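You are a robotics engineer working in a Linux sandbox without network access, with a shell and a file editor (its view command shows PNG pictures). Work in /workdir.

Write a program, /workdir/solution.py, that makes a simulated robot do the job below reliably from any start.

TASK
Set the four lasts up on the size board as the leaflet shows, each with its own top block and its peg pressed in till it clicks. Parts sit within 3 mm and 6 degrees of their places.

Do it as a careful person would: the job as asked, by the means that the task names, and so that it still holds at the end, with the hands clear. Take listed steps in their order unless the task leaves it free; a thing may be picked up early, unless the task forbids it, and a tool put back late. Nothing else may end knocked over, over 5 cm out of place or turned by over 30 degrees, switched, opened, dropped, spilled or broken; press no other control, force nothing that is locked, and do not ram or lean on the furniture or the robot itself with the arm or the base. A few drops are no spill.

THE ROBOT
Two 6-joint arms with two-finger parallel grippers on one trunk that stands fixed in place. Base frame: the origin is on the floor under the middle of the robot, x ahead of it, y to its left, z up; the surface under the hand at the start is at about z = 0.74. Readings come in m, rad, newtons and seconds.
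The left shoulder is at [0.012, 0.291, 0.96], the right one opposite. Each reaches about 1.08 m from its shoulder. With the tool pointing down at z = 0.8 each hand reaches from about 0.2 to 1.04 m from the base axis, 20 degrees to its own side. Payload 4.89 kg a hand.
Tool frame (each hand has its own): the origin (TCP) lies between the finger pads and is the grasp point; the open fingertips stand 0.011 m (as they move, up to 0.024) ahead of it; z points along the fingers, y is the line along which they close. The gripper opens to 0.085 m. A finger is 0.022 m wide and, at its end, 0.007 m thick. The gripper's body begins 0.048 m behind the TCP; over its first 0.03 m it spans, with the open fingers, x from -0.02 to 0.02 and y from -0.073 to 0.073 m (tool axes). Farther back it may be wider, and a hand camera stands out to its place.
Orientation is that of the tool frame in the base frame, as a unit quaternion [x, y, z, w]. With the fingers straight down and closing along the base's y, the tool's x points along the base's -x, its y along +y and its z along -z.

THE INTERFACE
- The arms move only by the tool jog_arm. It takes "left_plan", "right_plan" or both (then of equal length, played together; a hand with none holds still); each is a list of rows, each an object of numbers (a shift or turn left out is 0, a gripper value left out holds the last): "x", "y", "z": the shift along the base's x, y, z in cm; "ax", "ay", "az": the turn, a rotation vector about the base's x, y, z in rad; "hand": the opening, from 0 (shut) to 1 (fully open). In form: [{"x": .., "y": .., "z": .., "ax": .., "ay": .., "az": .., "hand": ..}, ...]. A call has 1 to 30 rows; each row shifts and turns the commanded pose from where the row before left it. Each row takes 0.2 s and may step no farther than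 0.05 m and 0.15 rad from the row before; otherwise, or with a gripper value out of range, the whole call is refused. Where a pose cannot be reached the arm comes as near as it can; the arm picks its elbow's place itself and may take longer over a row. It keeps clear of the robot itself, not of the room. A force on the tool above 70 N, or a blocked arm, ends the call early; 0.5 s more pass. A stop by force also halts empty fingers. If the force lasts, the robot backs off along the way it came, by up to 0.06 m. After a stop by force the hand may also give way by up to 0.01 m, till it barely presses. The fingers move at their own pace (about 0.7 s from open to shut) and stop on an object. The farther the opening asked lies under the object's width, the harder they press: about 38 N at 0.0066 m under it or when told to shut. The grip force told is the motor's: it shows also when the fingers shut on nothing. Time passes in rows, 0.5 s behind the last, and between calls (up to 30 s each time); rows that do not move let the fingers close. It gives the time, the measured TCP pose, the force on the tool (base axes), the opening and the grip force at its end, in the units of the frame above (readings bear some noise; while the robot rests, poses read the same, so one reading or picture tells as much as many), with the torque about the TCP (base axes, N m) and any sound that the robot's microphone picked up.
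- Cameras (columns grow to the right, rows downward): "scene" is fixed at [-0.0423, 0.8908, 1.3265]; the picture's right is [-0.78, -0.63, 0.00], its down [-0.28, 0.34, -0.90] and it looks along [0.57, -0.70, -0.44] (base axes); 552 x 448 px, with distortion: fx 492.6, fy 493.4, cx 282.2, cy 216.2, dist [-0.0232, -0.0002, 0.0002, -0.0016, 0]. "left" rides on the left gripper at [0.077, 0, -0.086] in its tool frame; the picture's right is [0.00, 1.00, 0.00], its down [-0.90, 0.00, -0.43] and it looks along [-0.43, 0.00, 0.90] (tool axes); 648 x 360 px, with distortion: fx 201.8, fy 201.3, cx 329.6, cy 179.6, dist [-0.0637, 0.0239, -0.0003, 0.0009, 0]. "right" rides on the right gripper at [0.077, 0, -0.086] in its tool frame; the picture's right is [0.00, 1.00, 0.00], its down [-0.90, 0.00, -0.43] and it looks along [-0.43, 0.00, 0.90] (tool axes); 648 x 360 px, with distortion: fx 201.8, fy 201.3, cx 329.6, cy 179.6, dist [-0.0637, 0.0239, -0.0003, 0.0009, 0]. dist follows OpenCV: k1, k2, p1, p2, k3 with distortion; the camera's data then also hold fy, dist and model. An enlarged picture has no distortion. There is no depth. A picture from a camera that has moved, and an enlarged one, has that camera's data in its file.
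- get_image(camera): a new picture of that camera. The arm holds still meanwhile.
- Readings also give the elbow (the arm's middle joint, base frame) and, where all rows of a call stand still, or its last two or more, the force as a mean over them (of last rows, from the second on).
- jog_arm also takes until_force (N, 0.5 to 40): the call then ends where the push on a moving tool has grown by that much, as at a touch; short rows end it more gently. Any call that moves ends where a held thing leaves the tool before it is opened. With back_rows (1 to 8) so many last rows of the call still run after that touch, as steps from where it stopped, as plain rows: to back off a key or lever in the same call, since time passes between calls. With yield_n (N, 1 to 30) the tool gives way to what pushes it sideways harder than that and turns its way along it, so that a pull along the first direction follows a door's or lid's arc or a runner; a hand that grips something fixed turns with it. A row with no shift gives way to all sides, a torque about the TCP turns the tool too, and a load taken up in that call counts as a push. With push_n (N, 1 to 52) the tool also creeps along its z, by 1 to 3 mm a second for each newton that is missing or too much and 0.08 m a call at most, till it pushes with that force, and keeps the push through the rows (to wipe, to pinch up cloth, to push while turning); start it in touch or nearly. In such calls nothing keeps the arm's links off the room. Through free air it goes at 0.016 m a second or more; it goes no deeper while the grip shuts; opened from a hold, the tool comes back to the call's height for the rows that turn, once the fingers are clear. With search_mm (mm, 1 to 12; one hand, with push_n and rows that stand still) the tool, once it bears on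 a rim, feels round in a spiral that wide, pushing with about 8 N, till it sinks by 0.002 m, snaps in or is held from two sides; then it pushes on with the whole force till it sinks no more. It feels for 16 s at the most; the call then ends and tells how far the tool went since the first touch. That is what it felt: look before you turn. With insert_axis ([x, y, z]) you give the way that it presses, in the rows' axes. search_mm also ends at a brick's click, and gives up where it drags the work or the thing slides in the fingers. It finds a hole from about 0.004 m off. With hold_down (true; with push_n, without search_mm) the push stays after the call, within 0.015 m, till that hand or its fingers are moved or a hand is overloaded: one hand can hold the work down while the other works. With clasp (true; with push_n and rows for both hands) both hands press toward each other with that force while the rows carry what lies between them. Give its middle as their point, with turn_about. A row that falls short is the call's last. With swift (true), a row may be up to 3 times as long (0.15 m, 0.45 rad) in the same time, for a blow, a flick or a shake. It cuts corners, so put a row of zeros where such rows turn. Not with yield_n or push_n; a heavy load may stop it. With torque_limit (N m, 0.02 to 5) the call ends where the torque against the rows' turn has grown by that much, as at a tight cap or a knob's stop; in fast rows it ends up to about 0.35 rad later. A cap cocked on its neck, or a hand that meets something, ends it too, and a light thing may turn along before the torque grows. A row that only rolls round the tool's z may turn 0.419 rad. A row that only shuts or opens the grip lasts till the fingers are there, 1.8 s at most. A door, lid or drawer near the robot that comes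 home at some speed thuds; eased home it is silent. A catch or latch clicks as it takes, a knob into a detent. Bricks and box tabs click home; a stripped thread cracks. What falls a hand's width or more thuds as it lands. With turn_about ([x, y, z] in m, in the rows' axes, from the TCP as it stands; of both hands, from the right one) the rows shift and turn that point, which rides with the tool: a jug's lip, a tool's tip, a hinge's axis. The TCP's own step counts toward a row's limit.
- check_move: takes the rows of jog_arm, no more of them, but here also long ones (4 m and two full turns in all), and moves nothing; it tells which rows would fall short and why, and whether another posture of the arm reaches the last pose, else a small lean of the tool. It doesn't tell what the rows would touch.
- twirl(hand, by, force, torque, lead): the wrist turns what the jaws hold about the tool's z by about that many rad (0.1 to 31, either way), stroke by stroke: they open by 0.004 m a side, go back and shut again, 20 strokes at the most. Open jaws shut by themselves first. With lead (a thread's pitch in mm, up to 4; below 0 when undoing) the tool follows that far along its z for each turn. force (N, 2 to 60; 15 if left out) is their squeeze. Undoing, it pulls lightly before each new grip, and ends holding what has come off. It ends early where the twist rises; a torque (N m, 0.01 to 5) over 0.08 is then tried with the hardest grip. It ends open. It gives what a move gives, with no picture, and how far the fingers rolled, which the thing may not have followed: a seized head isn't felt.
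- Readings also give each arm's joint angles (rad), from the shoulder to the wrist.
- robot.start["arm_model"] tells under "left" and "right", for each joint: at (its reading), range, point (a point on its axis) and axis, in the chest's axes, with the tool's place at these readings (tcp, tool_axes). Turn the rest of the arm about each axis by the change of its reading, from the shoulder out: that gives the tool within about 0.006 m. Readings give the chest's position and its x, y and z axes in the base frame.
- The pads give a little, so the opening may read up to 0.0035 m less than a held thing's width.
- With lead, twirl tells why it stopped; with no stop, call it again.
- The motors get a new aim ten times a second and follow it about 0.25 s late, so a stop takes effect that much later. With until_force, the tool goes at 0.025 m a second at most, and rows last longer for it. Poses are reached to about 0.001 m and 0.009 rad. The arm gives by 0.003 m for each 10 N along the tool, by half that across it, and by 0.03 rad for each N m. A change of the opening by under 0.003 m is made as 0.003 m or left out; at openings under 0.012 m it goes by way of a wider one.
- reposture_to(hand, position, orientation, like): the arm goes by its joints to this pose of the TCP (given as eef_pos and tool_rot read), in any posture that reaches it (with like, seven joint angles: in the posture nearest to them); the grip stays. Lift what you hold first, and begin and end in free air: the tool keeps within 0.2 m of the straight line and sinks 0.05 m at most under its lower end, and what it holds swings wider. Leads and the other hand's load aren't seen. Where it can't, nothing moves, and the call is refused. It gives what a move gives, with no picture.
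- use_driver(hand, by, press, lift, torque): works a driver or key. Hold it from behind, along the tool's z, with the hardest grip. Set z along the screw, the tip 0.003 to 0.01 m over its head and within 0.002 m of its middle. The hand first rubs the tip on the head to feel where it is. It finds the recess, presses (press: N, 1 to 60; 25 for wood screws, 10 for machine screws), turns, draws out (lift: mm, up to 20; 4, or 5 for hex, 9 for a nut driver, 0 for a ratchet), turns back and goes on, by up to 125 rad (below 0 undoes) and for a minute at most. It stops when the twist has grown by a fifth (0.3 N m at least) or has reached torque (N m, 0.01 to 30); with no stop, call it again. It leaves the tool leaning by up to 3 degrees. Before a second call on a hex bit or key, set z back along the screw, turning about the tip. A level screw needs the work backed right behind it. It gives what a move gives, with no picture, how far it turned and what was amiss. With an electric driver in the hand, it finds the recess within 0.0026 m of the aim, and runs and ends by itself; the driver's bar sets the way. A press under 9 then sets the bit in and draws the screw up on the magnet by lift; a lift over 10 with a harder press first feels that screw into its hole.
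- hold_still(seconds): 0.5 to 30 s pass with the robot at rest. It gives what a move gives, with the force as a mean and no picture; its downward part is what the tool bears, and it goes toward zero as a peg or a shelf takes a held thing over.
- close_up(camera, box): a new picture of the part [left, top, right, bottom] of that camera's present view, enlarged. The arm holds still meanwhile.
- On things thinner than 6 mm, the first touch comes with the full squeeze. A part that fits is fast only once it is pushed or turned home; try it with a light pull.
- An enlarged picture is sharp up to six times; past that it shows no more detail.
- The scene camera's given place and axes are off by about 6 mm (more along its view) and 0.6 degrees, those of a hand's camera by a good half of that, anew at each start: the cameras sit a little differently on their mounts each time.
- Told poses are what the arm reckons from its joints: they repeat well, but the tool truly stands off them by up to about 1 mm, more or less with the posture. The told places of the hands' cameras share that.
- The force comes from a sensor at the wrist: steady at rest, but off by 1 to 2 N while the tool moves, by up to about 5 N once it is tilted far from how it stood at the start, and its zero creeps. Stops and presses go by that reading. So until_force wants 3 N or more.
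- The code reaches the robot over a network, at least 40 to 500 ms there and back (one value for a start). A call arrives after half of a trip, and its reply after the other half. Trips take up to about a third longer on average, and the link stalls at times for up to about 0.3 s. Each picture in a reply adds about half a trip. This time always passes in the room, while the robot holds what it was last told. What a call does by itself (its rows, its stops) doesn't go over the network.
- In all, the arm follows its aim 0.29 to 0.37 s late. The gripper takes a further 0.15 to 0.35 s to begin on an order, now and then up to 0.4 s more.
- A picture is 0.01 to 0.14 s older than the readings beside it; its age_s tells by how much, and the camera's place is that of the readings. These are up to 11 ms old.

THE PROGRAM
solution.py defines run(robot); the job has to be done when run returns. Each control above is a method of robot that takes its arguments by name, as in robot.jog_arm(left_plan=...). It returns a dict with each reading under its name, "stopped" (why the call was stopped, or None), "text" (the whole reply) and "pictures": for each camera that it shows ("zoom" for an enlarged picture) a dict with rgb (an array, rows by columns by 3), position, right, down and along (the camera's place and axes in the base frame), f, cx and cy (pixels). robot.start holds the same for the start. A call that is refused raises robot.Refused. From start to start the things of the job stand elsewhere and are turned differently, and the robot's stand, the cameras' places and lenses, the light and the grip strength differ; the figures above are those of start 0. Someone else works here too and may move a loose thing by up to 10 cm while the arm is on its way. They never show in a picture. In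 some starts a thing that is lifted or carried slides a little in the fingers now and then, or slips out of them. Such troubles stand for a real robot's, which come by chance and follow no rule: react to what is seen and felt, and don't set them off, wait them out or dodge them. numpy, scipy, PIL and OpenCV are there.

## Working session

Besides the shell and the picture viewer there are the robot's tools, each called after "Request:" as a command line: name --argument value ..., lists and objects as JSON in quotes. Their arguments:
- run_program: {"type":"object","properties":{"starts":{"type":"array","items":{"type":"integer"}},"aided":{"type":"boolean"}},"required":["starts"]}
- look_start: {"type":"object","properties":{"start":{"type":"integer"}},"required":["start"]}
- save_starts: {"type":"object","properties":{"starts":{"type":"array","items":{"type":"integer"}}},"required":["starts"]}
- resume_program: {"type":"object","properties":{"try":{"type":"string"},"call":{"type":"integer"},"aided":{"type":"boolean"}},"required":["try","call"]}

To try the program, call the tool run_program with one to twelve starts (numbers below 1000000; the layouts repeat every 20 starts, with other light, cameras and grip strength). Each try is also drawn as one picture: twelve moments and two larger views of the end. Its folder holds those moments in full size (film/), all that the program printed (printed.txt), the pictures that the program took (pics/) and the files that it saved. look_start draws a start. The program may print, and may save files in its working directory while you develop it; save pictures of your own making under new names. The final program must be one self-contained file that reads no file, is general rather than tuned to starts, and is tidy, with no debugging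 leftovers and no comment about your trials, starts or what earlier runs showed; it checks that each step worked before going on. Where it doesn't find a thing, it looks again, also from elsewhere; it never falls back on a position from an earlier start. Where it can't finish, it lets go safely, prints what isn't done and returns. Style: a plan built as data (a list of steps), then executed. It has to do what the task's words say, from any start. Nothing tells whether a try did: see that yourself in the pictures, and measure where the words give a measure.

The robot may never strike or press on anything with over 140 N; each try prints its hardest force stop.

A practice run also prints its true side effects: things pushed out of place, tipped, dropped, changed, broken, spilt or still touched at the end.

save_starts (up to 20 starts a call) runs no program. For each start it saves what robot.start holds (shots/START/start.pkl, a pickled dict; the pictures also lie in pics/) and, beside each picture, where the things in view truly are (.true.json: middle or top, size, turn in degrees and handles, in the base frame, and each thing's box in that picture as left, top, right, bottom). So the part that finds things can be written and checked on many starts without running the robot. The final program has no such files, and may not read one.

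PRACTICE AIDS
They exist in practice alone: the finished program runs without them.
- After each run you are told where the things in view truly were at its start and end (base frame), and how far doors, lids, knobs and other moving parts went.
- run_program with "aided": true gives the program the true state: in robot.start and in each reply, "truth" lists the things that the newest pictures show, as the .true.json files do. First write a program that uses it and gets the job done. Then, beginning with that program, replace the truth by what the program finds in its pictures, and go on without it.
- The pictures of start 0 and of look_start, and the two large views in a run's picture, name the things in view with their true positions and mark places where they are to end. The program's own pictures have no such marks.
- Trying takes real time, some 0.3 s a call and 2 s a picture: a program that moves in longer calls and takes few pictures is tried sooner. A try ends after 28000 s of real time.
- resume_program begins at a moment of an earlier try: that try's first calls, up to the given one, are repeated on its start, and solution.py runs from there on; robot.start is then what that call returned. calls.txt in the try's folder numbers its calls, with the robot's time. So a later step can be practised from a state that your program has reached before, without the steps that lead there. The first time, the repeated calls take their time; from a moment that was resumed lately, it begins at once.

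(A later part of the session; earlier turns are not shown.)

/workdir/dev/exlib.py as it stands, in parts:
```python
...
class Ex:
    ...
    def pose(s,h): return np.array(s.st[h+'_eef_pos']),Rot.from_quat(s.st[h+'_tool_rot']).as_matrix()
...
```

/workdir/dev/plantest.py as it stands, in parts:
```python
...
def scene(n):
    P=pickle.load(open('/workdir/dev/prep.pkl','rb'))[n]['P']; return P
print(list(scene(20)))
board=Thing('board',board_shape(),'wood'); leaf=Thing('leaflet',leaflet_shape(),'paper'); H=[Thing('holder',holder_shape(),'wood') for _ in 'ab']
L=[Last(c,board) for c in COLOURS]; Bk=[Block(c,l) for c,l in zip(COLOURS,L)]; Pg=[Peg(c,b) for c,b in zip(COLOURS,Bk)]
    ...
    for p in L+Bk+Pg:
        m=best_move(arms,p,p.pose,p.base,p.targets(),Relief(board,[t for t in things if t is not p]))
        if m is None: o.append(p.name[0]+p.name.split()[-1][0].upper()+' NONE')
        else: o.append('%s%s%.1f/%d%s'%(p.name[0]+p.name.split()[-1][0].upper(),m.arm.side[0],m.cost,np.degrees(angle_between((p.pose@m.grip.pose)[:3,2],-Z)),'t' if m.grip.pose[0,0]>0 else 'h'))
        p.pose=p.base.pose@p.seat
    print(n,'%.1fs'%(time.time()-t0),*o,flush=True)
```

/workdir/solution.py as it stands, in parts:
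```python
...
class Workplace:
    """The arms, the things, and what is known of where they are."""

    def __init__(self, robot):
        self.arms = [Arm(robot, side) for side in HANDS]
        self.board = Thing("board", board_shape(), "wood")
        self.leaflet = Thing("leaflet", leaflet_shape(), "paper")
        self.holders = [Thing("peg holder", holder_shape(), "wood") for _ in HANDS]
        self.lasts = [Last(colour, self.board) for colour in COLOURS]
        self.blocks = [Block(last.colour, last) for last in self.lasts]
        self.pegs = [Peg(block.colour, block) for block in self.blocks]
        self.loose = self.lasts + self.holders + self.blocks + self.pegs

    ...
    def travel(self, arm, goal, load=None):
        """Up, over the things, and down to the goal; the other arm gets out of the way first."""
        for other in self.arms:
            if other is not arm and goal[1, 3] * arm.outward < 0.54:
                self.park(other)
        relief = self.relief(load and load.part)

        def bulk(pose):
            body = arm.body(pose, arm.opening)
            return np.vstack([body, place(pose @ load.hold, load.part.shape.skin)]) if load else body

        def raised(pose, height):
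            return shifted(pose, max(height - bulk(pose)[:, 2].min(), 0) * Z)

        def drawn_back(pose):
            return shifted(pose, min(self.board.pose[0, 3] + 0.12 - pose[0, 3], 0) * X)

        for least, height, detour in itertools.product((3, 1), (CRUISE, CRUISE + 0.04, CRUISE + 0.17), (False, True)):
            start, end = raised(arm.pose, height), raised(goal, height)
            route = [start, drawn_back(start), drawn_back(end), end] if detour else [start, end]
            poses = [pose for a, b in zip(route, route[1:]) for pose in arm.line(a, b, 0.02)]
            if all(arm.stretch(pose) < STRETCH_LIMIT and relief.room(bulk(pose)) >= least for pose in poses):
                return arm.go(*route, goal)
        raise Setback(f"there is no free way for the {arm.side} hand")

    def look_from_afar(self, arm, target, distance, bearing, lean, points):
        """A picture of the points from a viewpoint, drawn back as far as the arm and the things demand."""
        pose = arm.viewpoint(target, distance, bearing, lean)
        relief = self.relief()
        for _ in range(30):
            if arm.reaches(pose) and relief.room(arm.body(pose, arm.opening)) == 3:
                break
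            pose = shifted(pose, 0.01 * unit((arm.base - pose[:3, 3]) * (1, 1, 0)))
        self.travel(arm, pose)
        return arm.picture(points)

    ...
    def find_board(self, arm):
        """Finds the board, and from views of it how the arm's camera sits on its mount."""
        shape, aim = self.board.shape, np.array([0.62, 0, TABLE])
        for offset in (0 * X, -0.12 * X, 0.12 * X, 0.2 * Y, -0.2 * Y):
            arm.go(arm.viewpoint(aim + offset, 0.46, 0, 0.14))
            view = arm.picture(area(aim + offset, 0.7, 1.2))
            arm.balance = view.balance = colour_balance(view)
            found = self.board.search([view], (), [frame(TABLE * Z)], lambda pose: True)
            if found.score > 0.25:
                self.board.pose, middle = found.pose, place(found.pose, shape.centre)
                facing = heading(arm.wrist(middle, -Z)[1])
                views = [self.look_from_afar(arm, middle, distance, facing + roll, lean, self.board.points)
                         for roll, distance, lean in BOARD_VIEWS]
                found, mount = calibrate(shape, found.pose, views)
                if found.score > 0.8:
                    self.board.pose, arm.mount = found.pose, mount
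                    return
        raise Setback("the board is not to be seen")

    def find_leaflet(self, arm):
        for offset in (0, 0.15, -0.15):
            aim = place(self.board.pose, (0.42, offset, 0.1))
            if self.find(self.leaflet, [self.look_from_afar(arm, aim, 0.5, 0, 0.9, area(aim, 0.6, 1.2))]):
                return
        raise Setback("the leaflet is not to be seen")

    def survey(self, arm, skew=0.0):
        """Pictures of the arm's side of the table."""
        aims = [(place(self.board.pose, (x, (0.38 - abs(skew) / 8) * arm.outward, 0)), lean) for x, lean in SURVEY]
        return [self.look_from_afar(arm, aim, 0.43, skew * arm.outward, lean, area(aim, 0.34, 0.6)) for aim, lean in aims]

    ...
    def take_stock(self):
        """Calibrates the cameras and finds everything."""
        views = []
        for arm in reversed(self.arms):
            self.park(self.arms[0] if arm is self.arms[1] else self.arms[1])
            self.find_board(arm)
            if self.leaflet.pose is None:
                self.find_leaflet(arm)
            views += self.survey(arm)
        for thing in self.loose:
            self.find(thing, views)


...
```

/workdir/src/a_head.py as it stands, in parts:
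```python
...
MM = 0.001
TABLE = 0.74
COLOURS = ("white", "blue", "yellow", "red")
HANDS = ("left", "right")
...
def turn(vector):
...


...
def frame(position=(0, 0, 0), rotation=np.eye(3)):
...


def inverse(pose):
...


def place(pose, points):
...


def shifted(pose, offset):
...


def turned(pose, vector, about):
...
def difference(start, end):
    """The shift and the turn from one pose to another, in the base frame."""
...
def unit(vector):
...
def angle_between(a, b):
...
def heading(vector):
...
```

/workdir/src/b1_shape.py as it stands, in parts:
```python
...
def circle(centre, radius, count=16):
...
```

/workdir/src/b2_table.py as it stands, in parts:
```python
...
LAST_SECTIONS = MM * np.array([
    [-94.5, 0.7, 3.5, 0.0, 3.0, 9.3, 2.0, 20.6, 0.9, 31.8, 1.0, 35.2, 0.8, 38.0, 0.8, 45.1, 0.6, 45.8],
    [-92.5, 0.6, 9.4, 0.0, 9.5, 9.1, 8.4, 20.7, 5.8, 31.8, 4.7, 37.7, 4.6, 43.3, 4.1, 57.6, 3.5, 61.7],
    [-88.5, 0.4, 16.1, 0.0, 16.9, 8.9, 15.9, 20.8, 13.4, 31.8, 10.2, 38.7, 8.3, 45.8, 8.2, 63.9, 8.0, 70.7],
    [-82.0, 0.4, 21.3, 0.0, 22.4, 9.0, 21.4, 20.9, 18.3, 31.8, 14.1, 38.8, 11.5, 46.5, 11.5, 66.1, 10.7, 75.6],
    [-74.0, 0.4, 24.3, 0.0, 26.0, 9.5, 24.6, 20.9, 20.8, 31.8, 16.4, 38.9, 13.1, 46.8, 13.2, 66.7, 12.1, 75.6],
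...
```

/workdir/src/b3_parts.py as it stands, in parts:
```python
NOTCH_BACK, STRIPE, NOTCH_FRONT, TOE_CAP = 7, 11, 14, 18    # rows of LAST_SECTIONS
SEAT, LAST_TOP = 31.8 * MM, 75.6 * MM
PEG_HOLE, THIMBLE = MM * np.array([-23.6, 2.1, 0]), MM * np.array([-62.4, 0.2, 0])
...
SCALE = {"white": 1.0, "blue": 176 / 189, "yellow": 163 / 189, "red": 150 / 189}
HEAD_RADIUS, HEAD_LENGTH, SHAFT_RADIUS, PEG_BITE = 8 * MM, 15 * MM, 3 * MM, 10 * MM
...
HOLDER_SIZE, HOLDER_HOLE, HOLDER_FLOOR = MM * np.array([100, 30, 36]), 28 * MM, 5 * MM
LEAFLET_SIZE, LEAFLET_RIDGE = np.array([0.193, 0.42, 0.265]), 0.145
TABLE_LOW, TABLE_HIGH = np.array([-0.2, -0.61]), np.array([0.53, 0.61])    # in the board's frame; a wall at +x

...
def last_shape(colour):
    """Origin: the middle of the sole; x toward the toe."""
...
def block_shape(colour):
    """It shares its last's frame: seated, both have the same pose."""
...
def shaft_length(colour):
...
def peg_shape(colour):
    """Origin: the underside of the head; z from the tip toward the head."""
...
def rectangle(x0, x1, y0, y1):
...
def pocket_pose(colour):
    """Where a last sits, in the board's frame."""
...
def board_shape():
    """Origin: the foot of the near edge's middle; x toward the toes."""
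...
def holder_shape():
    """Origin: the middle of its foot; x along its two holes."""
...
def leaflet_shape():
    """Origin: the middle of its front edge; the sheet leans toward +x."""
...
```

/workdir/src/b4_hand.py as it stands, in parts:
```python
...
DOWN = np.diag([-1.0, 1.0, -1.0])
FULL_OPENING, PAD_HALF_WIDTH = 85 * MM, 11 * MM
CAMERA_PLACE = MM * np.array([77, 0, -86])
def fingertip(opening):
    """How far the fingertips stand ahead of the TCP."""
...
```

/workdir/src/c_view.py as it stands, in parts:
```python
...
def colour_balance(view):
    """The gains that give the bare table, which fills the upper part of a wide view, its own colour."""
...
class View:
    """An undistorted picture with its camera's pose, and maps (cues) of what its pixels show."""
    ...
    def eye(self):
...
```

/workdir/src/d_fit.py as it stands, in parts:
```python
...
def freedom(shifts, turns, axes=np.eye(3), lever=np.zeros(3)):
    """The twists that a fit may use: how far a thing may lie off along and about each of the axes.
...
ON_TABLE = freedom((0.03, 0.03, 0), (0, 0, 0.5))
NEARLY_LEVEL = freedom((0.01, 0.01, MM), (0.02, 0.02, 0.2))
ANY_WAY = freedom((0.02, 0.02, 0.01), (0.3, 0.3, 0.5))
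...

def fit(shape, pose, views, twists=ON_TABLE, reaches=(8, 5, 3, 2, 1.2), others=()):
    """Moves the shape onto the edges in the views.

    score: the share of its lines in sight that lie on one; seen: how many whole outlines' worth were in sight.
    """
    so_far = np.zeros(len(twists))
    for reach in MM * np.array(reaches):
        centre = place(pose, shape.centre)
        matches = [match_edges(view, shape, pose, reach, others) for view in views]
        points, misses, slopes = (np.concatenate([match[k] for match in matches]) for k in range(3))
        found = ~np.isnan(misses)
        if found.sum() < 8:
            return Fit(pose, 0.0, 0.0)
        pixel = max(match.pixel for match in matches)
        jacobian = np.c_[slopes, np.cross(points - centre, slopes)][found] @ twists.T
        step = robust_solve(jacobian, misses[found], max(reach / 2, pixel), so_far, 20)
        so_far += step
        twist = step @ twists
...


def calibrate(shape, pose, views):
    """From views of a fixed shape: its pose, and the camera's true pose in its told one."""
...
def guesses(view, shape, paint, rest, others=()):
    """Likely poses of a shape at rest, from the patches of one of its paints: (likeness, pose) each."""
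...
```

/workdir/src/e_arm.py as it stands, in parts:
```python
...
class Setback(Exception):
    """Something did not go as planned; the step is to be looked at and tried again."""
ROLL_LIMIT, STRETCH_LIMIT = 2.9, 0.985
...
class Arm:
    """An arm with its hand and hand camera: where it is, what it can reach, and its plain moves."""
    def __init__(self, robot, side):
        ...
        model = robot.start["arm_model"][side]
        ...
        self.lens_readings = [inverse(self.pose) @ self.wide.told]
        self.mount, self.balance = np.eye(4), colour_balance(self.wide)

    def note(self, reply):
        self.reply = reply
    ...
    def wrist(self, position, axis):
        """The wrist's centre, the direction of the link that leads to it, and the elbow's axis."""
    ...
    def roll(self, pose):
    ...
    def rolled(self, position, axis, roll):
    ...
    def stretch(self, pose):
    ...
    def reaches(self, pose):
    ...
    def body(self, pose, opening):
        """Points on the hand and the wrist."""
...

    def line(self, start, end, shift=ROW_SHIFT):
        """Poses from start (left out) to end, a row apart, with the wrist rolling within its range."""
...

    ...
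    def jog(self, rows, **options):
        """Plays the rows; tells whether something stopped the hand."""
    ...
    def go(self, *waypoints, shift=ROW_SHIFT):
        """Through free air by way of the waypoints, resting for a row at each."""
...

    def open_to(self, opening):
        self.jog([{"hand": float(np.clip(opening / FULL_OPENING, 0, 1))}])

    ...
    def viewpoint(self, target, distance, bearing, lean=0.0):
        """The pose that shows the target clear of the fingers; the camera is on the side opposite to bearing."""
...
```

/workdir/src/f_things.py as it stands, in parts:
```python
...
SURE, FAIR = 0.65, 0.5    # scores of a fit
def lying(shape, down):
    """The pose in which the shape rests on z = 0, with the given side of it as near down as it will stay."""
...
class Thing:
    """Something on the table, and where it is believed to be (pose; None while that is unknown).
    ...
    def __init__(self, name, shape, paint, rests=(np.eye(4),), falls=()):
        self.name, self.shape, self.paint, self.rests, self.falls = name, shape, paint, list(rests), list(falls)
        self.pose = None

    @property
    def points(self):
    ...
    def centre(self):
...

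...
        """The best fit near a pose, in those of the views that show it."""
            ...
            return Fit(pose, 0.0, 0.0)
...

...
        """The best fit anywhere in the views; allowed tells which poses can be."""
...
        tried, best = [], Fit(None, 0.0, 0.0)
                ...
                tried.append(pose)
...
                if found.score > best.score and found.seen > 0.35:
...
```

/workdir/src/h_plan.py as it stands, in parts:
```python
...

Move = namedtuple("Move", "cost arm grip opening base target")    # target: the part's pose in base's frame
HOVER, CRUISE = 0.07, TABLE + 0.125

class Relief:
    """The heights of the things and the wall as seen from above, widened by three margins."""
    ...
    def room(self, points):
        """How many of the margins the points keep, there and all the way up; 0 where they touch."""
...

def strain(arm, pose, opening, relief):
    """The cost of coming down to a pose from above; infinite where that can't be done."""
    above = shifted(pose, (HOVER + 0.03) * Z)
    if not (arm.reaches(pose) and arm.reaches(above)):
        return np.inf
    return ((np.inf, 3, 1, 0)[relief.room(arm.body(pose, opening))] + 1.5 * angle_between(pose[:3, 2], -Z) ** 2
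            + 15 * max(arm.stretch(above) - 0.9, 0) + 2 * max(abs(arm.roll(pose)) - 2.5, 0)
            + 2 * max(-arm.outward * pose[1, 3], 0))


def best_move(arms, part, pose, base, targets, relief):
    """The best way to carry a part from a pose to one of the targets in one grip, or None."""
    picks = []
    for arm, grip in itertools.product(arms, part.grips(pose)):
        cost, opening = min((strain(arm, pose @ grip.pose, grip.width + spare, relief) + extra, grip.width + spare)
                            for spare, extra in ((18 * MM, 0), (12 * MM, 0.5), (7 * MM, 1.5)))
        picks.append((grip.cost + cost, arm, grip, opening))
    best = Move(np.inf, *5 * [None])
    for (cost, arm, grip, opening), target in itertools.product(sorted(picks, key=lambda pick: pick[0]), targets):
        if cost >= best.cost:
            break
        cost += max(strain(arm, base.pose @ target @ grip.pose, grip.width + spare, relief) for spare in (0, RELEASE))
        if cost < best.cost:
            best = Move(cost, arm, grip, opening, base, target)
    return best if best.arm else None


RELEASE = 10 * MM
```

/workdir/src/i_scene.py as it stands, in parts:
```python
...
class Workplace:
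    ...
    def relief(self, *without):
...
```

```bash
cd /workdir && cat > src/g_parts.py <<'E'
# ---------------------------------------------------------------- the parts, and how each kind is handled

# held: the tool's pose in the part's frame once the fingers are shut; onto: the same as they come down
Grip = namedtuple("Grip", "held onto width cost")
LEANS = np.radians([0, 15, -15, 30, -30, 45, -45, 58, -58])


def pinches(spot, across, down, bite, width, lean):
    """The two tool poses that pinch a spot. The fingers close along across, lean from down about that
    line, and reach down by bite past the spot."""
    along = turn(lean * across) @ down
    sine, cosine = abs(np.sin(lean)), np.cos(lean)
    chord = min(bite / max(sine, 1e-6), 2 * PAD_HALF_WIDTH) / cosine
    ahead = np.sign(lean) * np.cross(across, down)
    tip = (spot + (bite - PAD_HALF_WIDTH * sine) * down
           + (bite * sine / cosine - chord / 2 + PAD_HALF_WIDTH * cosine) * ahead)
    return [frame(tip - fingertip(width) * along, np.stack([np.cross(y, along), y, along], axis=1))
            for y in (across, -across)]


class Part(Thing):
    """A thing to be fitted to another (base); seat is its place in that one's frame.

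    STATIONS: where it pauses on its way in, from the place of release. SHORT: how far above that
    place it may come to a stop. SAG: how far it may swing in the fingers by its own weight.
    """

    def __init__(self, name, colour, shape, base, seat, rests, falls):
        super().__init__(name, shape, colour, rests, [lying(shape, down) for down in falls])
        self.colour, self.scale, self.base, self.seat = colour, SCALE[colour], base, seat
        self.fitted = False

    def releases(self):
        """The poses at which the hand may let go of it, in the base's frame."""
        return [self.seat]

    def stopovers(self):
        """The poses at which it may be let go on z = 0 to be gripped anew, with the cost of each."""
        tilts = [(frame(rotation=turn(angle * axis)), 3) for angle in (-0.45, 0.45) for axis in (X, Y)]
        return [(shifted(pose, -place(pose, self.shape.points)[:, 2].min() * Z), cost) for pose, cost in [(frame(), 0)] + tilts]


class Last(Part):
    STATIONS, SHORT, SAG = MM * np.array([(0, 0, 25), (0, 0, 12), (0, 0, 10)]), 2.2 * MM, 0.15

    def __init__(self, colour, board):
        super().__init__(f"{colour} last", colour, last_shape(colour), board, pocket_pose(colour), [frame()], (Y, -Y))

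    def grips(self, pose):
        """By the neck above the heel: across it, best with the camera over the toe, or lengthwise."""
        scale, wall = self.scale, self.scale * LAST_SECTIONS[NOTCH_BACK, 0]
        ways = [((wall - 12 * MM, scale * MM, scale * 60 * MM), Y, scale * 28 * MM, 0),
                (scale * MM * np.array([-65, 1, 58]), X, scale * 55 * MM, 5)]
        return [Grip(tool, tool, width, extra + 6 * lean ** 2 + 0.7 * (tool[0, 0] < -0.1))
                for (spot, across, width, extra), lean in itertools.product(ways, LEANS)
                for tool in pinches(np.array(spot), across, -Z, scale * 13 * MM, width, lean)]


class Block(Part):
    STATIONS, SHORT, SAG = MM * np.array([(3, 0, 52), (2.5, 0, 21), (-0.4, 0, 20)]), 3 * MM, 0.04

    def __init__(self, colour, last):
        shape = block_shape(colour)
        super().__init__(f"{colour} top block", colour, shape, last, frame(), [lying(shape, -Z)], (Y, -Y, -X, X + Z))

    def grips(self, pose):
        """Across the ridge, ahead of the back face, if need be with the hand askew; or by the end faces."""
        scale, (back, _, foot), (front, *_) = self.scale, self.shape.points.min(axis=0), self.shape.points.max(axis=0)
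        grips = []
        for lean, ahead in itertools.product(LEANS, MM * np.array([0, 3, 6])):
            spot = np.array([back + PAD_HALF_WIDTH + 2.5 * MM + ahead, scale * 2.3 * MM, scale * 64 * MM])
            for tool, skew in itertools.product(pinches(spot, Y, -Z, scale * 8 * MM, 29 * MM, lean), (0, 0.17, -0.17)):
                grips.append(Grip(tool, turned(tool, skew * X, spot), 29 * MM,
                                  10 * lean ** 2 + 200 * ahead + 15 * abs(skew) + 0.5 * (tool[0, 0] < 0)))
        spot = np.array([(back + front) / 2, scale * 1.6 * MM, foot + 9 * MM])
        return grips + [Grip(tool, tool, front - back, 2 + 3 * lean ** 2) for lean in LEANS
                        for tool in pinches(spot, X, -Z, 6.5 * MM, front - back, lean)]


class Peg(Part):
    ENTRY = 26 * MM    # how deep the hand puts it in before letting go
    STATIONS, SHORT, SAG = np.outer(ENTRY + MM * np.array([18, 7, 5]), Z), 12 * MM, 0.04

    def __init__(self, colour, block):
        shape, self.length = peg_shape(colour), shaft_length(colour)
        super().__init__(f"{colour} peg", colour, shape, block, frame(SCALE[colour] * (PEG_HOLE + LAST_TOP * Z)),
                         [lying(shape, X), frame((HOLDER_FLOOR + self.length) * Z)], [Z])
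        self.clicked = False

    def gap(self, pose, other):
        axis = np.outer([HEAD_LENGTH, -self.length], Z)
        return np.linalg.norm(place(pose, axis) - place(other, axis), axis=1).max()

    def releases(self):
        return [self.seat @ frame((self.length - self.ENTRY) * Z, turn(spin * Z)) for spin in np.radians(range(0, 360, 20))]

    def stopovers(self):
        return [(self.rests[0], 0)]

    def grips(self, pose):
        """By the head, so that the camera sees the shaft; a lying peg with a lean, to stand it up."""
        spot, width, down = HEAD_LENGTH / 2 * Z, 2 * HEAD_RADIUS, -pose[2, :3]
        if abs(down[2]) > 0.7:
            ways = [(turn(spin * Z) @ Y, -Z, lean) for spin in np.radians(range(0, 180, 30)) for lean in LEANS[:5]]
        else:
            ways = [(unit(np.cross(down, Z)), down, lean) for lean in np.radians([0, 20, 30, 40, 50, -20, -30, -40, -50])]
        return [Grip(tool, tool, width, 2 * lean ** 2 + 15 * max(0.4 - angle_between(spot - place(tool, CAMERA_PLACE), -Z), 0))
                for across, down, lean in ways for tool in pinches(spot, across, down, 6.3 * MM, width, lean)]


E
python3 - <<'E'
p='/workdir/src/h_plan.py'; s=open(p).read()
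s=s[:s.index('def strain')]
s=s.replace('''Move = namedtuple("Move", "cost arm grip opening base target")    # target: the part's pose in base's frame
HOVER, CRUISE = 0.07, TABLE + 0.125''','''Pick = namedtuple("Pick", "cost arm grip opening")
Move = namedtuple("Move", "cost pick release")    # release: the part's pose as the hand lets go
HOVER, CRUISE, RELEASE_GAP = 0.07, TABLE + 0.125, 10 * MM''')
s+='''def strain(arm, pose, opening, relief):
    """The cost of coming down to a pose from above; infinite where that can't be done."""
    above, tilt = shifted(pose, (HOVER + 0.03) * Z), angle_between(pose[:3, 2], -Z)
    if not (arm.reaches(pose) and arm.reaches(above)):
        return np.inf
    return ((np.inf, 3, 1, 0)[relief.room(arm.body(pose, opening))] + 1.5 * tilt ** 2
            + 15 * max(arm.stretch(above) - 0.9, 0) + 2 * max(abs(arm.roll(pose)) - 2.5, 0)
            + 2 * max(-arm.outward * pose[1, 3], 0))


def picks(arms, part, pose, relief):
    """The ways to take a part that lies at a pose, the best first."""
    found = []
    for arm, grip in itertools.product(arms, part.grips(pose)):
        cost, opening = min((strain(arm, pose @ grip.onto, grip.width + spare, relief) + extra, grip.width + spare)
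                            for spare, extra in ((18 * MM, 0), (12 * MM, 0.5), (7 * MM, 1.5)))
        if cost < np.inf:
            found.append(Pick(grip.cost + cost, arm, grip, opening))
    return sorted(found, key=lambda pick: pick.cost)


def best_move(choices, releases, relief):
    """The best pair of a pick and a release (pose, extra cost); its cost is infinite if there is none."""
    best = Move(np.inf, None, None)
    for pick, (release, extra) in itertools.product(choices, releases):
        if pick.cost + extra < best.cost:
            cost = pick.cost + extra + max(strain(pick.arm, release @ pick.grip.held, pick.grip.width + gap, relief)
                                           for gap in (0, RELEASE_GAP))
            best = min(best, Move(cost, pick, release), key=lambda move: move.cost)
    return best


def free_spots(board, part, near, relief):
    """Places on the table with room for the part whichever way it points, the nearest first."""
    grid = place(board.pose, [(x, y, 0) for x in np.arange(-0.15, 0.3, 0.05) for y in np.arange(-0.5, 0.51, 0.05)])
    disc = np.vstack([circle(MM * Z, radius, 40) for radius in np.linspace(0, part.shape.radius + 0.03, 8)])
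    spots = []
    for spot in sorted(grid, key=lambda spot: np.linalg.norm(spot - near)):
        if relief.room(spot + disc) == 3 and all(np.linalg.norm(spot - other) > 0.07 for other in spots):
            spots.append(spot)
    return spots


def stopover_move(arms, choices, part, near, board, relief):
    """The best move to a free place on the table from where one more move would seat the part."""
    best, seats = Move(np.inf, None, None), [(part.base.pose @ pose, 0) for pose in part.releases()]
    stopovers = part.stopovers()
    for count, spot in enumerate(free_spots(board, part, near, relief)[:8]):
        if count >= 2 and best.pick:
            break
        for yaw in np.radians(range(0, 360, 45)):
            there = frame(spot, turn(yaw * Z)) @ frame(-place(stopovers[0][0], part.shape.centre) * (1, 1, 0))
            first = best_move(choices, [(there @ pose, cost) for pose, cost in stopovers], relief)
            if first.cost < best.cost:
                second = best_move(picks(arms, part, there @ stopovers[0][0], relief), seats, relief)
                best = min(best, first._replace(cost=first.cost + second.cost), key=lambda move: move.cost)
    return best


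'''
open(p,'w').write(s)

p='/workdir/dev/plantest.py'; s=open(p).read()
a=s.index("        m=best_move("); b=s.index("        p.pose=p.base.pose@p.seat")
s=s[:a]+'''        rel=Relief(board,[t for t in things if t is not p]); ch=picks(arms,p,p.pose,rel); m=best_move(ch,[(p.base.pose@r,0) for r in p.releases()],rel); tag=''
        if not m.pick: m=stopover_move(arms,ch,p,p.centre,board,rel); tag='*'
        nm=p.name[0]+p.name.split()[-1][0].upper()
        if not m.pick: o.append(nm+' NONE')
        elif m.cost>2.9 or tag: g=m.pick.grip; o.append('%s%s%s%.1f/%d/%d%s'%(tag,nm,m.pick.arm.side[0],m.cost,np.degrees(angle_between((p.pose@g.onto)[:3,2],-Z)),np.degrees(angle_between((m.release@g.held)[:3,2],-Z)),'L' if g.width>0.04 else 'k' if g.onto is not g.held and abs(g.onto-g.held).max()>0.01 else ''))
'''+s[b:]
s=s.replace("print(list(scene(20)))\n","")
open(p,'w').write(s)
E
python3 dev/plantest.py $(seq 20 39)
```

```text
20 2.3s yPr3.4/19/63
21 4.3s *rPl2.2/0/0
22 3.8s *rPl3.7/0/0
23 2.2s
24 2.2s
25 4.2s *yPr4.9/0/0
26 2.1s rP NONE
27 1.9s wBr3.3/0/0 rPl3.2/19/63
28 2.0s wBr3.0/0/0 yBr3.0/0/0 rBl3.6/0/0
29 2.1s wBr5.6/9/0k rPl3.8/19/63
30 2.0s yBr15.3/45/45k yP NONE
31 2.1s
32 6.6s *bBl4.3/14/14L
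33 2.0s bBl3.5/0/0 yBr4.0/14/14 rBl5.5/9/0k yPr3.3/19/63 rPl5.2/19/63
34 2.1s wBr7.2/17/14k
35 2.1s yBr3.3/0/0
36 2.0s yPr3.3/19/63
37 2.4s yPr3.1/39/43
38 2.5s rBl3.1/0/0
39 2.2s wBr5.5/14/14 rPl5.2/19/63
```

```bash
cd /workdir && python3 - <<'E'
p='/workdir/src/g_parts.py'; s=open(p).read()
s=s.replace('''        if abs(down[2]) > 0.7:
            ways''','''        upright = abs(down[2]) > 0.7
        if upright:
            ways''')
s=s.replace('''        return [Grip(tool, tool, width, 2 * lean ** 2 + 15 * max(0.4 - angle_between(spot - place(tool, CAMERA_PLACE), -Z), 0))
''','''        return [Grip(tool, tool, width,
                     2 * upright * lean ** 2 + 15 * max(0.4 - angle_between(spot - place(tool, CAMERA_PLACE), -Z), 0))
''')
open(p,'w').write(s)
p='/workdir/src/h_plan.py'; s=open(p).read()
s=s.replace("+ 1.5 * tilt ** 2\n","+ 2 * tilt ** 3\n"); open(p,'w').write(s)

p='/workdir/src/f_things.py'; s=open(p).read()
s=s.replace('''        self.pose = None

''','''        self.pose = self.last_seen = None

''',1)
s=s.replace('''    def gap(self''','''    def surroundings(self, margin):
        """Points that frame it in a picture."""
        return (self.points[::7, None] + margin * np.vstack([np.eye(3), -np.eye(3)])).reshape(-1, 3)

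    def lose(self, where):
        self.pose, self.last_seen = None, where

    def gap(self''')
s=s.replace("def refit(self, pose, views, others, twists=ON_TABLE):","def refit(self, pose, views, others, twists=ON_TABLE, reach=None):")
s=s.replace("""        return fit(self.shape, pose, views, twists, np.geomspace(max(self.shape.radius / MM / 6, 5), 1.5, 6), others)""","""        reach = reach or max(self.shape.radius / 6, 5 * MM)
        return fit(self.shape, pose, views, twists, np.geomspace(reach, 1.2 * MM, 7), others)""")
s=s.replace('''    def search(self, views, others, rests, allowed):''','''    def search(self, views, others, rests, allowed, twists=ON_TABLE, paints=()):''')
s=s.replace('''        seeds = [seed for view in views for rest in rests for seed in guesses(view, self.shape, self.paint, rest, others)]''','''        seeds = [seed for view, rest, paint in itertools.product(views, rests, (self.paint, *paints))
                 for seed in guesses(view, self.shape, paint, rest, others)]''')
s=s.replace("found = self.refit(pose, views, others)","found = self.refit(pose, views, others, twists)")
open(p,'w').write(s)
p='/workdir/src/d_fit.py'; s=open(p).read()
s=s.replace("twists=ON_TABLE, reaches=(8, 5, 3, 2, 1.2), others=()):","twists, reaches, others):").replace("    for reach in MM * np.array(reaches):\n","    for reach in reaches:\n")
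open(p,'w').write(s)

p='/workdir/src/e_arm.py'; s=open(p).read()
s=s.replace('''        self.mount, self.balance = np.eye(4), colour_balance(self.wide)
''','''        self.mount, self.balance = np.eye(4), colour_balance(self.wide)
        self.load = self.hold = None    # the part in the hand, and its pose in the tool frame
''')
s=s.replace('''    def line(self''','''    def bulk(self, pose, opening):
        """Points on the hand, the wrist and what the hand holds."""
        body = self.body(pose, opening)
        return np.vstack([body, place(pose @ self.hold, self.load.shape.skin)]) if self.load else body

    def line(self''')
s=s.replace('''    def open_to(self''','''    def rise(self, height):
        self.go(shifted(self.pose, height * Z), shift=0.02)

    def open_to(self''')
open(p,'w').write(s)
E
cat > src/i_scene.py <<'E'
# ---------------------------------------------------------------- the workplace: getting about and finding things

BOARD_VIEWS = ((-2.3, 0.33, 0.25), (-0.8, 0.24, 0), (0.8, 0.33, 0.25), (2.3, 0.24, 0))    # roll, distance, lean
SURVEY = ((0.39, 0.3), (0.17, 0.14), (-0.05, 0.14))    # x in the board's frame, lean


def area(middle, depth, width):
    return np.r_[middle[:2], TABLE] + rectangle(-depth / 2, depth / 2, -width / 2, width / 2)


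class Workplace:
    """The arms, the things, and what is known of where they are."""

    def __init__(self, robot):
        self.arms = [Arm(robot, side) for side in HANDS]
        self.board = Thing("board", board_shape(), "wood")
        self.leaflet = Thing("leaflet", leaflet_shape(), "paper")
        self.holders = [Thing("peg holder", holder_shape(), "wood") for _ in HANDS]
        self.lasts = [Last(colour, self.board) for colour in COLOURS]
        self.blocks = [Block(last.colour, last) for last in self.lasts]
        self.pegs = [Peg(block.colour, block) for block in self.blocks]
        self.parts = self.lasts + self.blocks + self.pegs
        self.loose = self.lasts + self.holders + self.blocks + self.pegs

    def known(self, *without):
        return [thing for thing in [self.board, self.leaflet] + self.loose if thing.pose is not None and thing not in without]

    def relief(self, *without):
        return Relief(self.board, self.known(*without))

    def nearer_arm(self, point):
        return self.arms[int(point[1] < 0)]

    # getting about

    def park(self, arm):
        goal = frame((0.33, 0.55 * arm.outward, 1.08), DOWN)
        if self.board.pose is None:
            arm.go(goal)
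        elif np.linalg.norm(difference(arm.pose, goal)) > 0.03:
            arm.go(*self.route(arm, goal, arm.opening), goal)

    def make_way_for(self, arm):
        self.park(self.arms[arm is self.arms[0]])

    def route(self, arm, goal, opening):
        """Waypoints over the things, from straight above the hand to straight above the goal."""
        relief = self.relief(arm.load)

        def raised(pose, height):
            return shifted(pose, max(height - arm.bulk(pose, opening)[:, 2].min(), 0) * Z)

        def drawn_back(pose):
            return shifted(pose, min(self.board.pose[0, 3] + 0.12 - pose[0, 3], 0) * X)

        for least, height, detour in itertools.product((3, 1), (CRUISE, CRUISE + 0.04, CRUISE + 0.17), (False, True)):
            start, end = raised(arm.pose, height), raised(goal, height)
            route = [start, drawn_back(start), drawn_back(end), end] if detour else [start, end]
            poses = [pose for a, b in zip(route, route[1:]) for pose in arm.line(a, b, 0.02)]
            if all(arm.stretch(pose) < STRETCH_LIMIT and relief.room(arm.bulk(pose, opening)) >= least for pose in poses):
                return route
        raise Setback(f"there is no free way for the {arm.side} hand")

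    def travel(self, arm, goal, opening=None):
        """Up, over the things and down to the goal; the fingers take the opening on the way."""
        self.make_way_for(arm)
        route = self.route(arm, goal, max(arm.opening, opening or 0))
        if opening is not None and abs(opening - arm.opening) > 2 * MM:
            arm.go(route[0])
            arm.open_to(opening)
        arm.go(*route, goal)

    def look_from_afar(self, arm, target, distance, bearing, lean, points):
        """A picture of the points from a viewpoint, drawn back as far as the arm and the things demand."""
        pose, relief = arm.viewpoint(target, distance, bearing, lean), self.relief()
        for _ in range(30):
            if arm.reaches(pose) and relief.room(arm.body(pose, FULL_OPENING)) == 3:
                break
            pose = shifted(pose, 0.01 * unit((arm.base - pose[:3, 3]) * (1, 1, 0)))
        self.travel(arm, pose, FULL_OPENING)
        return arm.picture(points)

    def look_round(self, point, size, rolls):
        """Pictures of a place from several sides."""
        arm = self.nearer_arm(point)
        aim, facing = np.r_[point[:2], TABLE], heading(arm.wrist(point, -Z)[1])
        return [self.look_from_afar(arm, aim, 0.25 + size / 4, facing + roll, 0.2, area(aim, size, size)) for roll in rolls]

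    def survey(self, arm, skew=0.0):
        """Pictures of the arm's side of the table."""
        aims = [(place(self.board.pose, (x, 0.38 * arm.outward, 0)), lean) for x, lean in SURVEY]
        return [self.look_from_afar(arm, aim, 0.43, skew * arm.outward, lean, area(aim, 0.34, 0.6)) for aim, lean in aims]

    # finding things

    def find_board(self, arm):
        """Finds the board, and from views of it how the arm's camera sits on its mount."""
        self.make_way_for(arm)
        for offset in (0 * X, -0.1 * X, 0.06 * X, 0.2 * Y, -0.2 * Y):
            aim = np.array([0.62, 0, TABLE]) + offset
            arm.go(arm.viewpoint(aim, 0.46, 0, 0.14))
            view = arm.picture(area(aim, 0.7, 1.2))
            arm.balance = view.balance = colour_balance(view)
            found = self.board.search([view], (), [frame(TABLE * Z)], lambda pose: True)
            if found.score > 0.25:
                self.board.pose = found.pose
                facing = heading(arm.wrist(self.board.centre, -Z)[1])
                views = [self.look_from_afar(arm, self.board.centre, distance, facing + roll, lean, self.board.points)
                         for roll, distance, lean in BOARD_VIEWS]
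                found, mount = calibrate(self.board.shape, found.pose, views)
                if found.score > 0.8:
                    self.board.pose, arm.mount = found.pose, mount
                    return
        raise Setback("the board is not to be seen")

    def find_leaflet(self, arm):
        for offset in (0, 0.15, -0.15):
            aim = place(self.board.pose, (0.42, offset, 0.1))
            if self.find(self.leaflet, [self.look_from_afar(arm, aim, 0.5, 0, 0.9, area(aim, 0.6, 1.2))]):
                return
        raise Setback("the leaflet is not to be seen")

    def find(self, thing, views, fallen=False):
        """Searches the views for a thing, and tells whether it was there. One that has fallen may lie any way."""
        def allowed(pose):
            middle = place(pose, thing.shape.centre)
            local = place(inverse(self.board.pose), middle)[:2]
            return (np.all((TABLE_LOW < local) & (local < TABLE_HIGH))
                    and all(np.linalg.norm(twin.centre - middle) > 0.04 for twin in others if twin.name == thing.name))

        others = self.known(thing)
        found = thing.search(views, others, [shifted(rest, TABLE * Z) for rest in thing.rests], allowed)
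        if fallen and found.score < 0.8:
            rests = [shifted(rest, (TABLE + level) * Z) for level in (0, 0.013, 0.035) for rest in thing.rests[:1] + thing.falls]
            found = max(found, thing.search(views, others, rests, allowed, ANY_WAY, {"green"} & set(thing.shape.paints)),
                        key=lambda found: found.score)
        if found.score > FAIR:
            thing.pose = found.pose
        return found.score > FAIR

    def review(self, views):
        """Checks that the loose things which the views show are where they are believed to be."""
        for thing in self.loose:
            if thing.pose is not None and not thing.fitted:
                found = thing.refit(thing.pose, views, self.known(thing), reach=4 * MM)
                if found.seen > 0.8 and found.score < 0.4:
                    self.find(thing, views)

    def locate(self, part):
        """Finds a part whose place isn't known: about where it was last seen, then all over the table."""
        def searches():
            if part.last_seen is not None:
                yield self.look_round(part.last_seen, 0.4, (-0.9, 0.9))
                yield self.look_round(part.last_seen, 0.6, (2.2, 0, -2.2))
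            for skew in (0, -0.9):
                yield self.survey(self.arms[0], skew) + self.survey(self.arms[1], skew)
                yield self.look_round(self.board.centre, 0.6, (1.6 + skew, -1.6 + skew))

        for views in searches():
            if self.find(part, views, fallen=True):
                return self.review(views)
        raise Setback(f"the {part.name} is not to be found")

    def take_stock(self):
        """Calibrates the cameras and finds everything."""
        views = []
        for arm in self.arms:
            self.find_board(arm)
            if self.leaflet.pose is None:
                self.find_leaflet(arm)
            views += self.survey(arm)
        for thing in self.loose:
            self.find(thing, views)
        for part in self.parts:
            if part.pose is None:
                self.locate(part)


E
python3 - <<'E'
p='/workdir/src/g_parts.py'; s=open(p).read()
s=s.replace("        self.fitted = False\n",""); open(p,'w').write(s)
p='/workdir/src/f_things.py'; s=open(p).read()
s=s.replace("        self.pose = self.last_seen = None\n","        self.pose = self.last_seen = None\n        self.fitted = False\n"); open(p,'w').write(s)
p='/workdir/src/b3_parts.py'; s=open(p).read()
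s=s.replace("np.array([-0.2, -0.61])","np.array([-0.3, -0.61])"); open(p,'w').write(s)
E
cat > src/j_job.py <<'E'
# ---------------------------------------------------------------- the work

TOUCH = 6    # newtons


class Job(Workplace):
    """What the hands do. Each method checks its own result and raises Setback where it is amiss."""

    def pick_up(self, part, pick):
        arm, grip = pick.arm, pick.grip
        self.travel(arm, shifted(part.pose @ grip.onto, HOVER * Z), pick.opening)
        self.confirm(part, arm)
        grasp = part.pose @ grip.onto
        if strain(arm, grasp, pick.opening, self.relief(part)) == np.inf:
            raise Setback(f"the {part.name} has to be taken another way")
        arm.go(shifted(grasp, HOVER * Z))
        if arm.feel(grasp, TOUCH):
            if arm.pose[2, 3] > grasp[2, 3] + 3 * MM:
                part.lose(part.centre)
                raise Setback(f"the fingers met something above the {part.name}")
            arm.rise(1.2 * MM)
        arm.load, arm.hold = part, inverse(arm.pose) @ grasp @ inverse(grip.held)
        arm.open_to(0)
        if abs(arm.opening - grip.width) > 7 * MM:
            arm.open_to(pick.opening)
            arm.load = None
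            part.lose(part.centre)
            raise Setback(f"the fingers missed the {part.name}")
        arm.rise(HOVER)
        self.measure_hold(arm, arm.picture(place(arm.pose @ arm.hold, part.shape.points)))

    def confirm(self, part, arm):
        """A close look at a part that is about to be touched."""
        view = arm.picture(part.surroundings(0.02))
        found = part.refit(part.pose, [view], self.known(part))
        if found.score < SURE:
            part.lose(part.centre)
            raise Setback(f"the {part.name} is not where it was")
        part.pose = found.pose

    def measure_hold(self, arm, view):
        """Measures how the part sits in the fingers, where it may have swung or slid."""
        part, tool = arm.load, arm.pose
        pads, others = place(tool, (fingertip(arm.opening) - 0.01) * Z), self.known(arm.load)

        def refit(pose, slide, swing_):
            twists = freedom((slide, MM, slide), (0.03, swing_, 0.04), tool[:3, :3], place(pose, part.shape.centre) - pads)
            return part.refit(pose, [view], others, twists, 6 * MM)

        expected = tool @ arm.hold
        found = refit(expected, MM, part.SAG)
        if found.score < 0.85:
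            for x, z, angle in itertools.product((0, -7 * MM, 7 * MM), (0, 7 * MM), (0, -0.2, 0.2)):
                slid = refit(shifted(turned(expected, angle * tool[:3, 1], pads), tool[:3, :3] @ (x, 0, z)), 5 * MM, 0.2)
                if slid.score > found.score + 0.05:
                    found = slid
        if found.score < FAIR:
            raise Setback(f"the {part.name} is not to be seen in the fingers")
        part.pose, arm.hold = found.pose, inverse(tool) @ found.pose

    def sight_base(self, part, view):
        """Where the view shows the thing that a part is fitted to."""
        base = part.base
        found = base.refit(base.pose, [view], self.known(base), freedom((2 * MM, 2 * MM, 0), (0, 0, 0.01)), 4 * MM)
        if found.score < FAIR:
            raise Setback(f"the {base.name} is not to be seen in its place")
        return found.pose

    def put_in(self, arm, release):
        """Lowers the part in the hand into its place by sight and lets go of it."""
        part, base, grip_width = arm.load, arm.load.base.pose, arm.opening
        release = inverse(base) @ release

        def station(offset):
            return base @ frame(offset) @ release @ inverse(arm.hold)

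        self.travel(arm, station(part.STATIONS[0]))
        nudge = np.zeros(3)
        for _ in range(4):
            for offset in part.STATIONS[1:]:
                part.pose = arm.pose @ arm.hold
                view = arm.picture(np.vstack([part.surroundings(0.015), place(base @ part.seat, part.shape.points)]))
                self.measure_hold(arm, view)
                base = self.sight_base(part, view)
                arm.go(station(offset + nudge), shift=0.015)
            end = station(part.STATIONS[-1] * (1, 1, 0) + nudge)
            arm.feel(shifted(end, -4 * MM * Z), TOUCH, 3 * MM)
            if arm.pose[2, 3] < end[2, 3] + part.SHORT:
                part.pose = arm.pose @ arm.hold
                return self.let_go(arm)
            nudge = 1.2 * MM * unit(arm.force * (1, 1, 0))
            arm.go(station(part.STATIONS[1]), shift=0.01)
        raise Setback(f"the {part.name} does not go in")

    def put_down(self, arm, release):
        """Sets the part in the hand on the table."""
        part = arm.load
        self.travel(arm, shifted(release @ inverse(arm.hold), 0.03 * Z))
        arm.feel(shifted(arm.pose, -0.045 * Z), TOUCH)
        part.pose = shifted(frame(release[:3, 3]), 0 * Z) @ frame(rotation=release[:3, :3])
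        self.let_go(arm)

    def let_go(self, arm):
        arm.open_to(min(arm.opening + RELEASE_GAP, FULL_OPENING))
        arm.load = None
        arm.rise(0.055)

    def check(self, part, views):
        """Sees whether a part sits in its place."""
        seat = self.sight_base(part, views[0]) @ part.seat
        found = part.refit(seat, views, self.known(part), NEARLY_LEVEL, 4 * MM)
        part.fitted = found.score > FAIR and part.gap(found.pose, seat) < 2.8 * MM
        part.pose = found.pose
        if not part.fitted:
            part.lose(part.centre)
            raise Setback(f"the {part.name} does not sit in its place")

    def bring(self, part):
        """Carries a part to its place, or to the table where it has to be gripped anew."""
        if part.pose is None:
            self.locate(part)
        relief = self.relief(part)
        choices = picks(self.arms, part, part.pose, relief)
        direct = best_move(choices, [(part.base.pose @ pose, 0) for pose in part.releases()], relief)
        move = direct
        if direct.cost > 4.5:
            move = min(direct, stopover_move(self.arms, choices, part, part.centre, self.board, relief), key=lambda move: move.cost)
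        if not move.pick:
            raise Setback(f"there is no way to take the {part.name}")
        arm = move.pick.arm
        self.pick_up(part, move.pick)
        if move is not direct:
            return self.put_down(arm, move.release)
        self.put_in(arm, move.release)
        if isinstance(part, Peg):
            self.press(part, arm)
        else:
            self.check(part, [arm.picture(part.surroundings(0.02))])

    def press(self, peg, arm):
        home = arm.rolled(place(peg.base.pose @ peg.seat, (HEAD_LENGTH + fingertip(0)) * Z), -Z, 0)
        self.travel(arm, shifted(home, (peg.length - peg.ENTRY + 0.015) * Z), 0)
        arm.picture(peg.surroundings(0.03))
        t = arm.feel(shifted(home, -4 * MM * Z), 4)
        print(' head', t, d6(home, arm.pose), arm.force)
        for F in (10, 20, 35):
            arm.jog(5 * [{}], push_n=F)
            print(' push', F, d6(home, arm.pose), arm.force, {k: x for k, x in arm.reply.items() if 'sound' in k})
        arm.rise(0.06)
        arm.open_to(0.04)
        peg.pose = peg.base.pose @ peg.seat
        self.check(peg, [arm.picture(peg.surroundings(0.02))])

    def recover(self):
        """After a setback: notes what has left the fingers, and sets down what is still in them."""
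        for arm in self.arms:
            if arm.load:
                part = arm.load
                arm.open_to(0)
                if arm.opening < 4 * MM:
                    arm.load = None
                    part.lose(arm.pose[:3, 3])
                    continue
                relief, grip = self.relief(part), Grip(inverse(arm.hold), None, arm.opening, 0)
                move = stopover_move(self.arms, [Pick(0, arm, grip, 0)], part, arm.pose[:3, 3], self.board, relief)
                self.put_down(arm, move.release)


Step = namedtuple("Step", "name act done")
TRIES = 6


def run(robot):
    job = Job(robot)
    job.take_stock()
    for part in job.parts:
        for _ in range(TRIES):
            try:
                job.bring(part)
            except Setback as setback:
                print("SETBACK", setback)
                job.recover()
            if part.fitted:
                break
    for arm in job.arms:
        job.park(arm)
E
cat > dev/dbg.py <<'E'
import pickle,time,sys
np.set_printoptions(suppress=True,precision=2,linewidth=200)
REC=[]; QUIET=[0]
def d6(a,b):
    d=difference(a,b); return np.r_[d[:3]*1000,np.degrees(d[3:])].round(1)
_vi=View.__init__
def vi(self,picture,*a): _vi(self,picture,*a); self.raw=picture['rgb']; self.n=None; self.drawn=None
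View.__init__=vi
_pic=Arm.picture
def picture(self,points):
    v=_pic(self,points); v.n=len(REC); REC.append(dict(side=self.side,pic=dict(rgb=cv2.imencode('.png',np.uint8(v.raw))[1],position=v.told[:3,3],right=v.told[:3,0],down=v.told[:3,1],along=v.told[:3,2],f=v.f,cx=v.middle[0],cy=v.middle[1]),tool=v.tool,opening=self.opening,mount=self.mount,balance=self.balance,hold=self.hold,load=self.load and self.load.name,poses=[t.pose for t in [JOB.board,JOB.leaflet]+JOB.loose],fitted=[t.fitted for t in [JOB.board,JOB.leaflet]+JOB.loose],truth=getattr(self.robot,'last',{}).get('truth'),fits=[])); return v
Arm.picture=picture
_re=Thing.refit
def refit(self,pose,views,others,twists=ON_TABLE,reach=None):
    f=_re(self,pose,views,others,twists,reach); who=sys._getframe(1).f_code.co_name
    if who in('confirm','check','sight_base'):
        REC[views[0].n]['fits'].append((who,self.name,pose,f.pose)); print('  #%d %s %s %.2f %.2f'%(views[0].n,who,self.name,f.score,f.seen),d6(pose,f.pose))
    if who=='refit': QUIET.append(f)
    return f
Thing.refit=refit
_mh=Job.measure_hold
def mh(self,arm,view,*a,**k):
    h=arm.hold; del QUIET[:]
    try: return _mh(self,arm,view,*a,**k)
    finally:
        c=frame(place(inverse(h),(0,0,0.013))); REC[view.n]['fits'].append(('hold',arm.load.name,arm.pose@h,arm.pose@arm.hold))
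        print('  #%d hold %.2f/%.2f'%(view.n,QUIET[0].score,max(q.score for q in QUIET)),d6(h@c,arm.hold@c),'open %.1f'%(arm.opening*1000))
Job.measure_hold=mh
_feel=Arm.feel
def feel(self,end,*a,**k):
    t=_feel(self,end,*a,**k); print('  feel',sys._getframe(1).f_code.co_name,t,d6(end,self.pose)[:3],self.force); return t
Arm.feel=feel
_note=Arm.note
def note(self,reply):
    _note(self,reply)
    for k in reply:
        if 'sound' in k and reply[k]: print('  SOUND',k,reply[k],'t',reply['t'])
    if reply['stopped'] and 'as much as was asked' not in reply['stopped']: print('  STOP',reply['stopped'][:90],self.pose[:3,3],'t',reply['t'])
Arm.note=note
_pu=Job.pick_up
def pu(self,part,pick):
    g=pick.grip; print('==',part.name,pick.arm.side,'cost %.1f tilt %d cam %s w %.0f'%(pick.cost,np.degrees(angle_between((part.pose@g.onto)[:3,2],-Z)),'t' if g.held[0,0]>0 else 'h',g.width*1000),part.centre.round(3),'t',pick.arm.reply['t'])
    return _pu(self,part,pick)
Job.pick_up=pu
_find=Workplace.find
def find(self,thing,views,fallen=False):
    r=_find(self,thing,views,fallen)
    if fallen or not r or sys._getframe(1).f_code.co_name=='review':
        print('  find',thing.name,r,[v.n for v in views],(thing.centre.round(3).tolist(),'up',thing.pose[2,:3]) if r else '')
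        if r:
            for v in views: REC[v.n]['fits'].append(('find',thing.name,thing.pose,thing.pose))
    return r
Workplace.find=find
_wi=Workplace.__init__
def wi(self,robot):
    global JOB; JOB=self; _wi(self,robot)
Workplace.__init__=wi
_run=run
def run(robot):
    try: _run(robot)
    finally: pickle.dump(REC,open('log.pkl','wb'))
E
python3 dev/build.py dev/dbg.py; python3 dev/plantest.py 20 30 33
```

```text
20 2.8s yPr3.1/29/53
30 2.4s yBr15.4/45/45k yP NONE
33 2.3s bBl3.5/0/0 yBr3.9/14/14 rBl5.4/9/0k yPr3.8/19/63 rPl4.9/50/33
```

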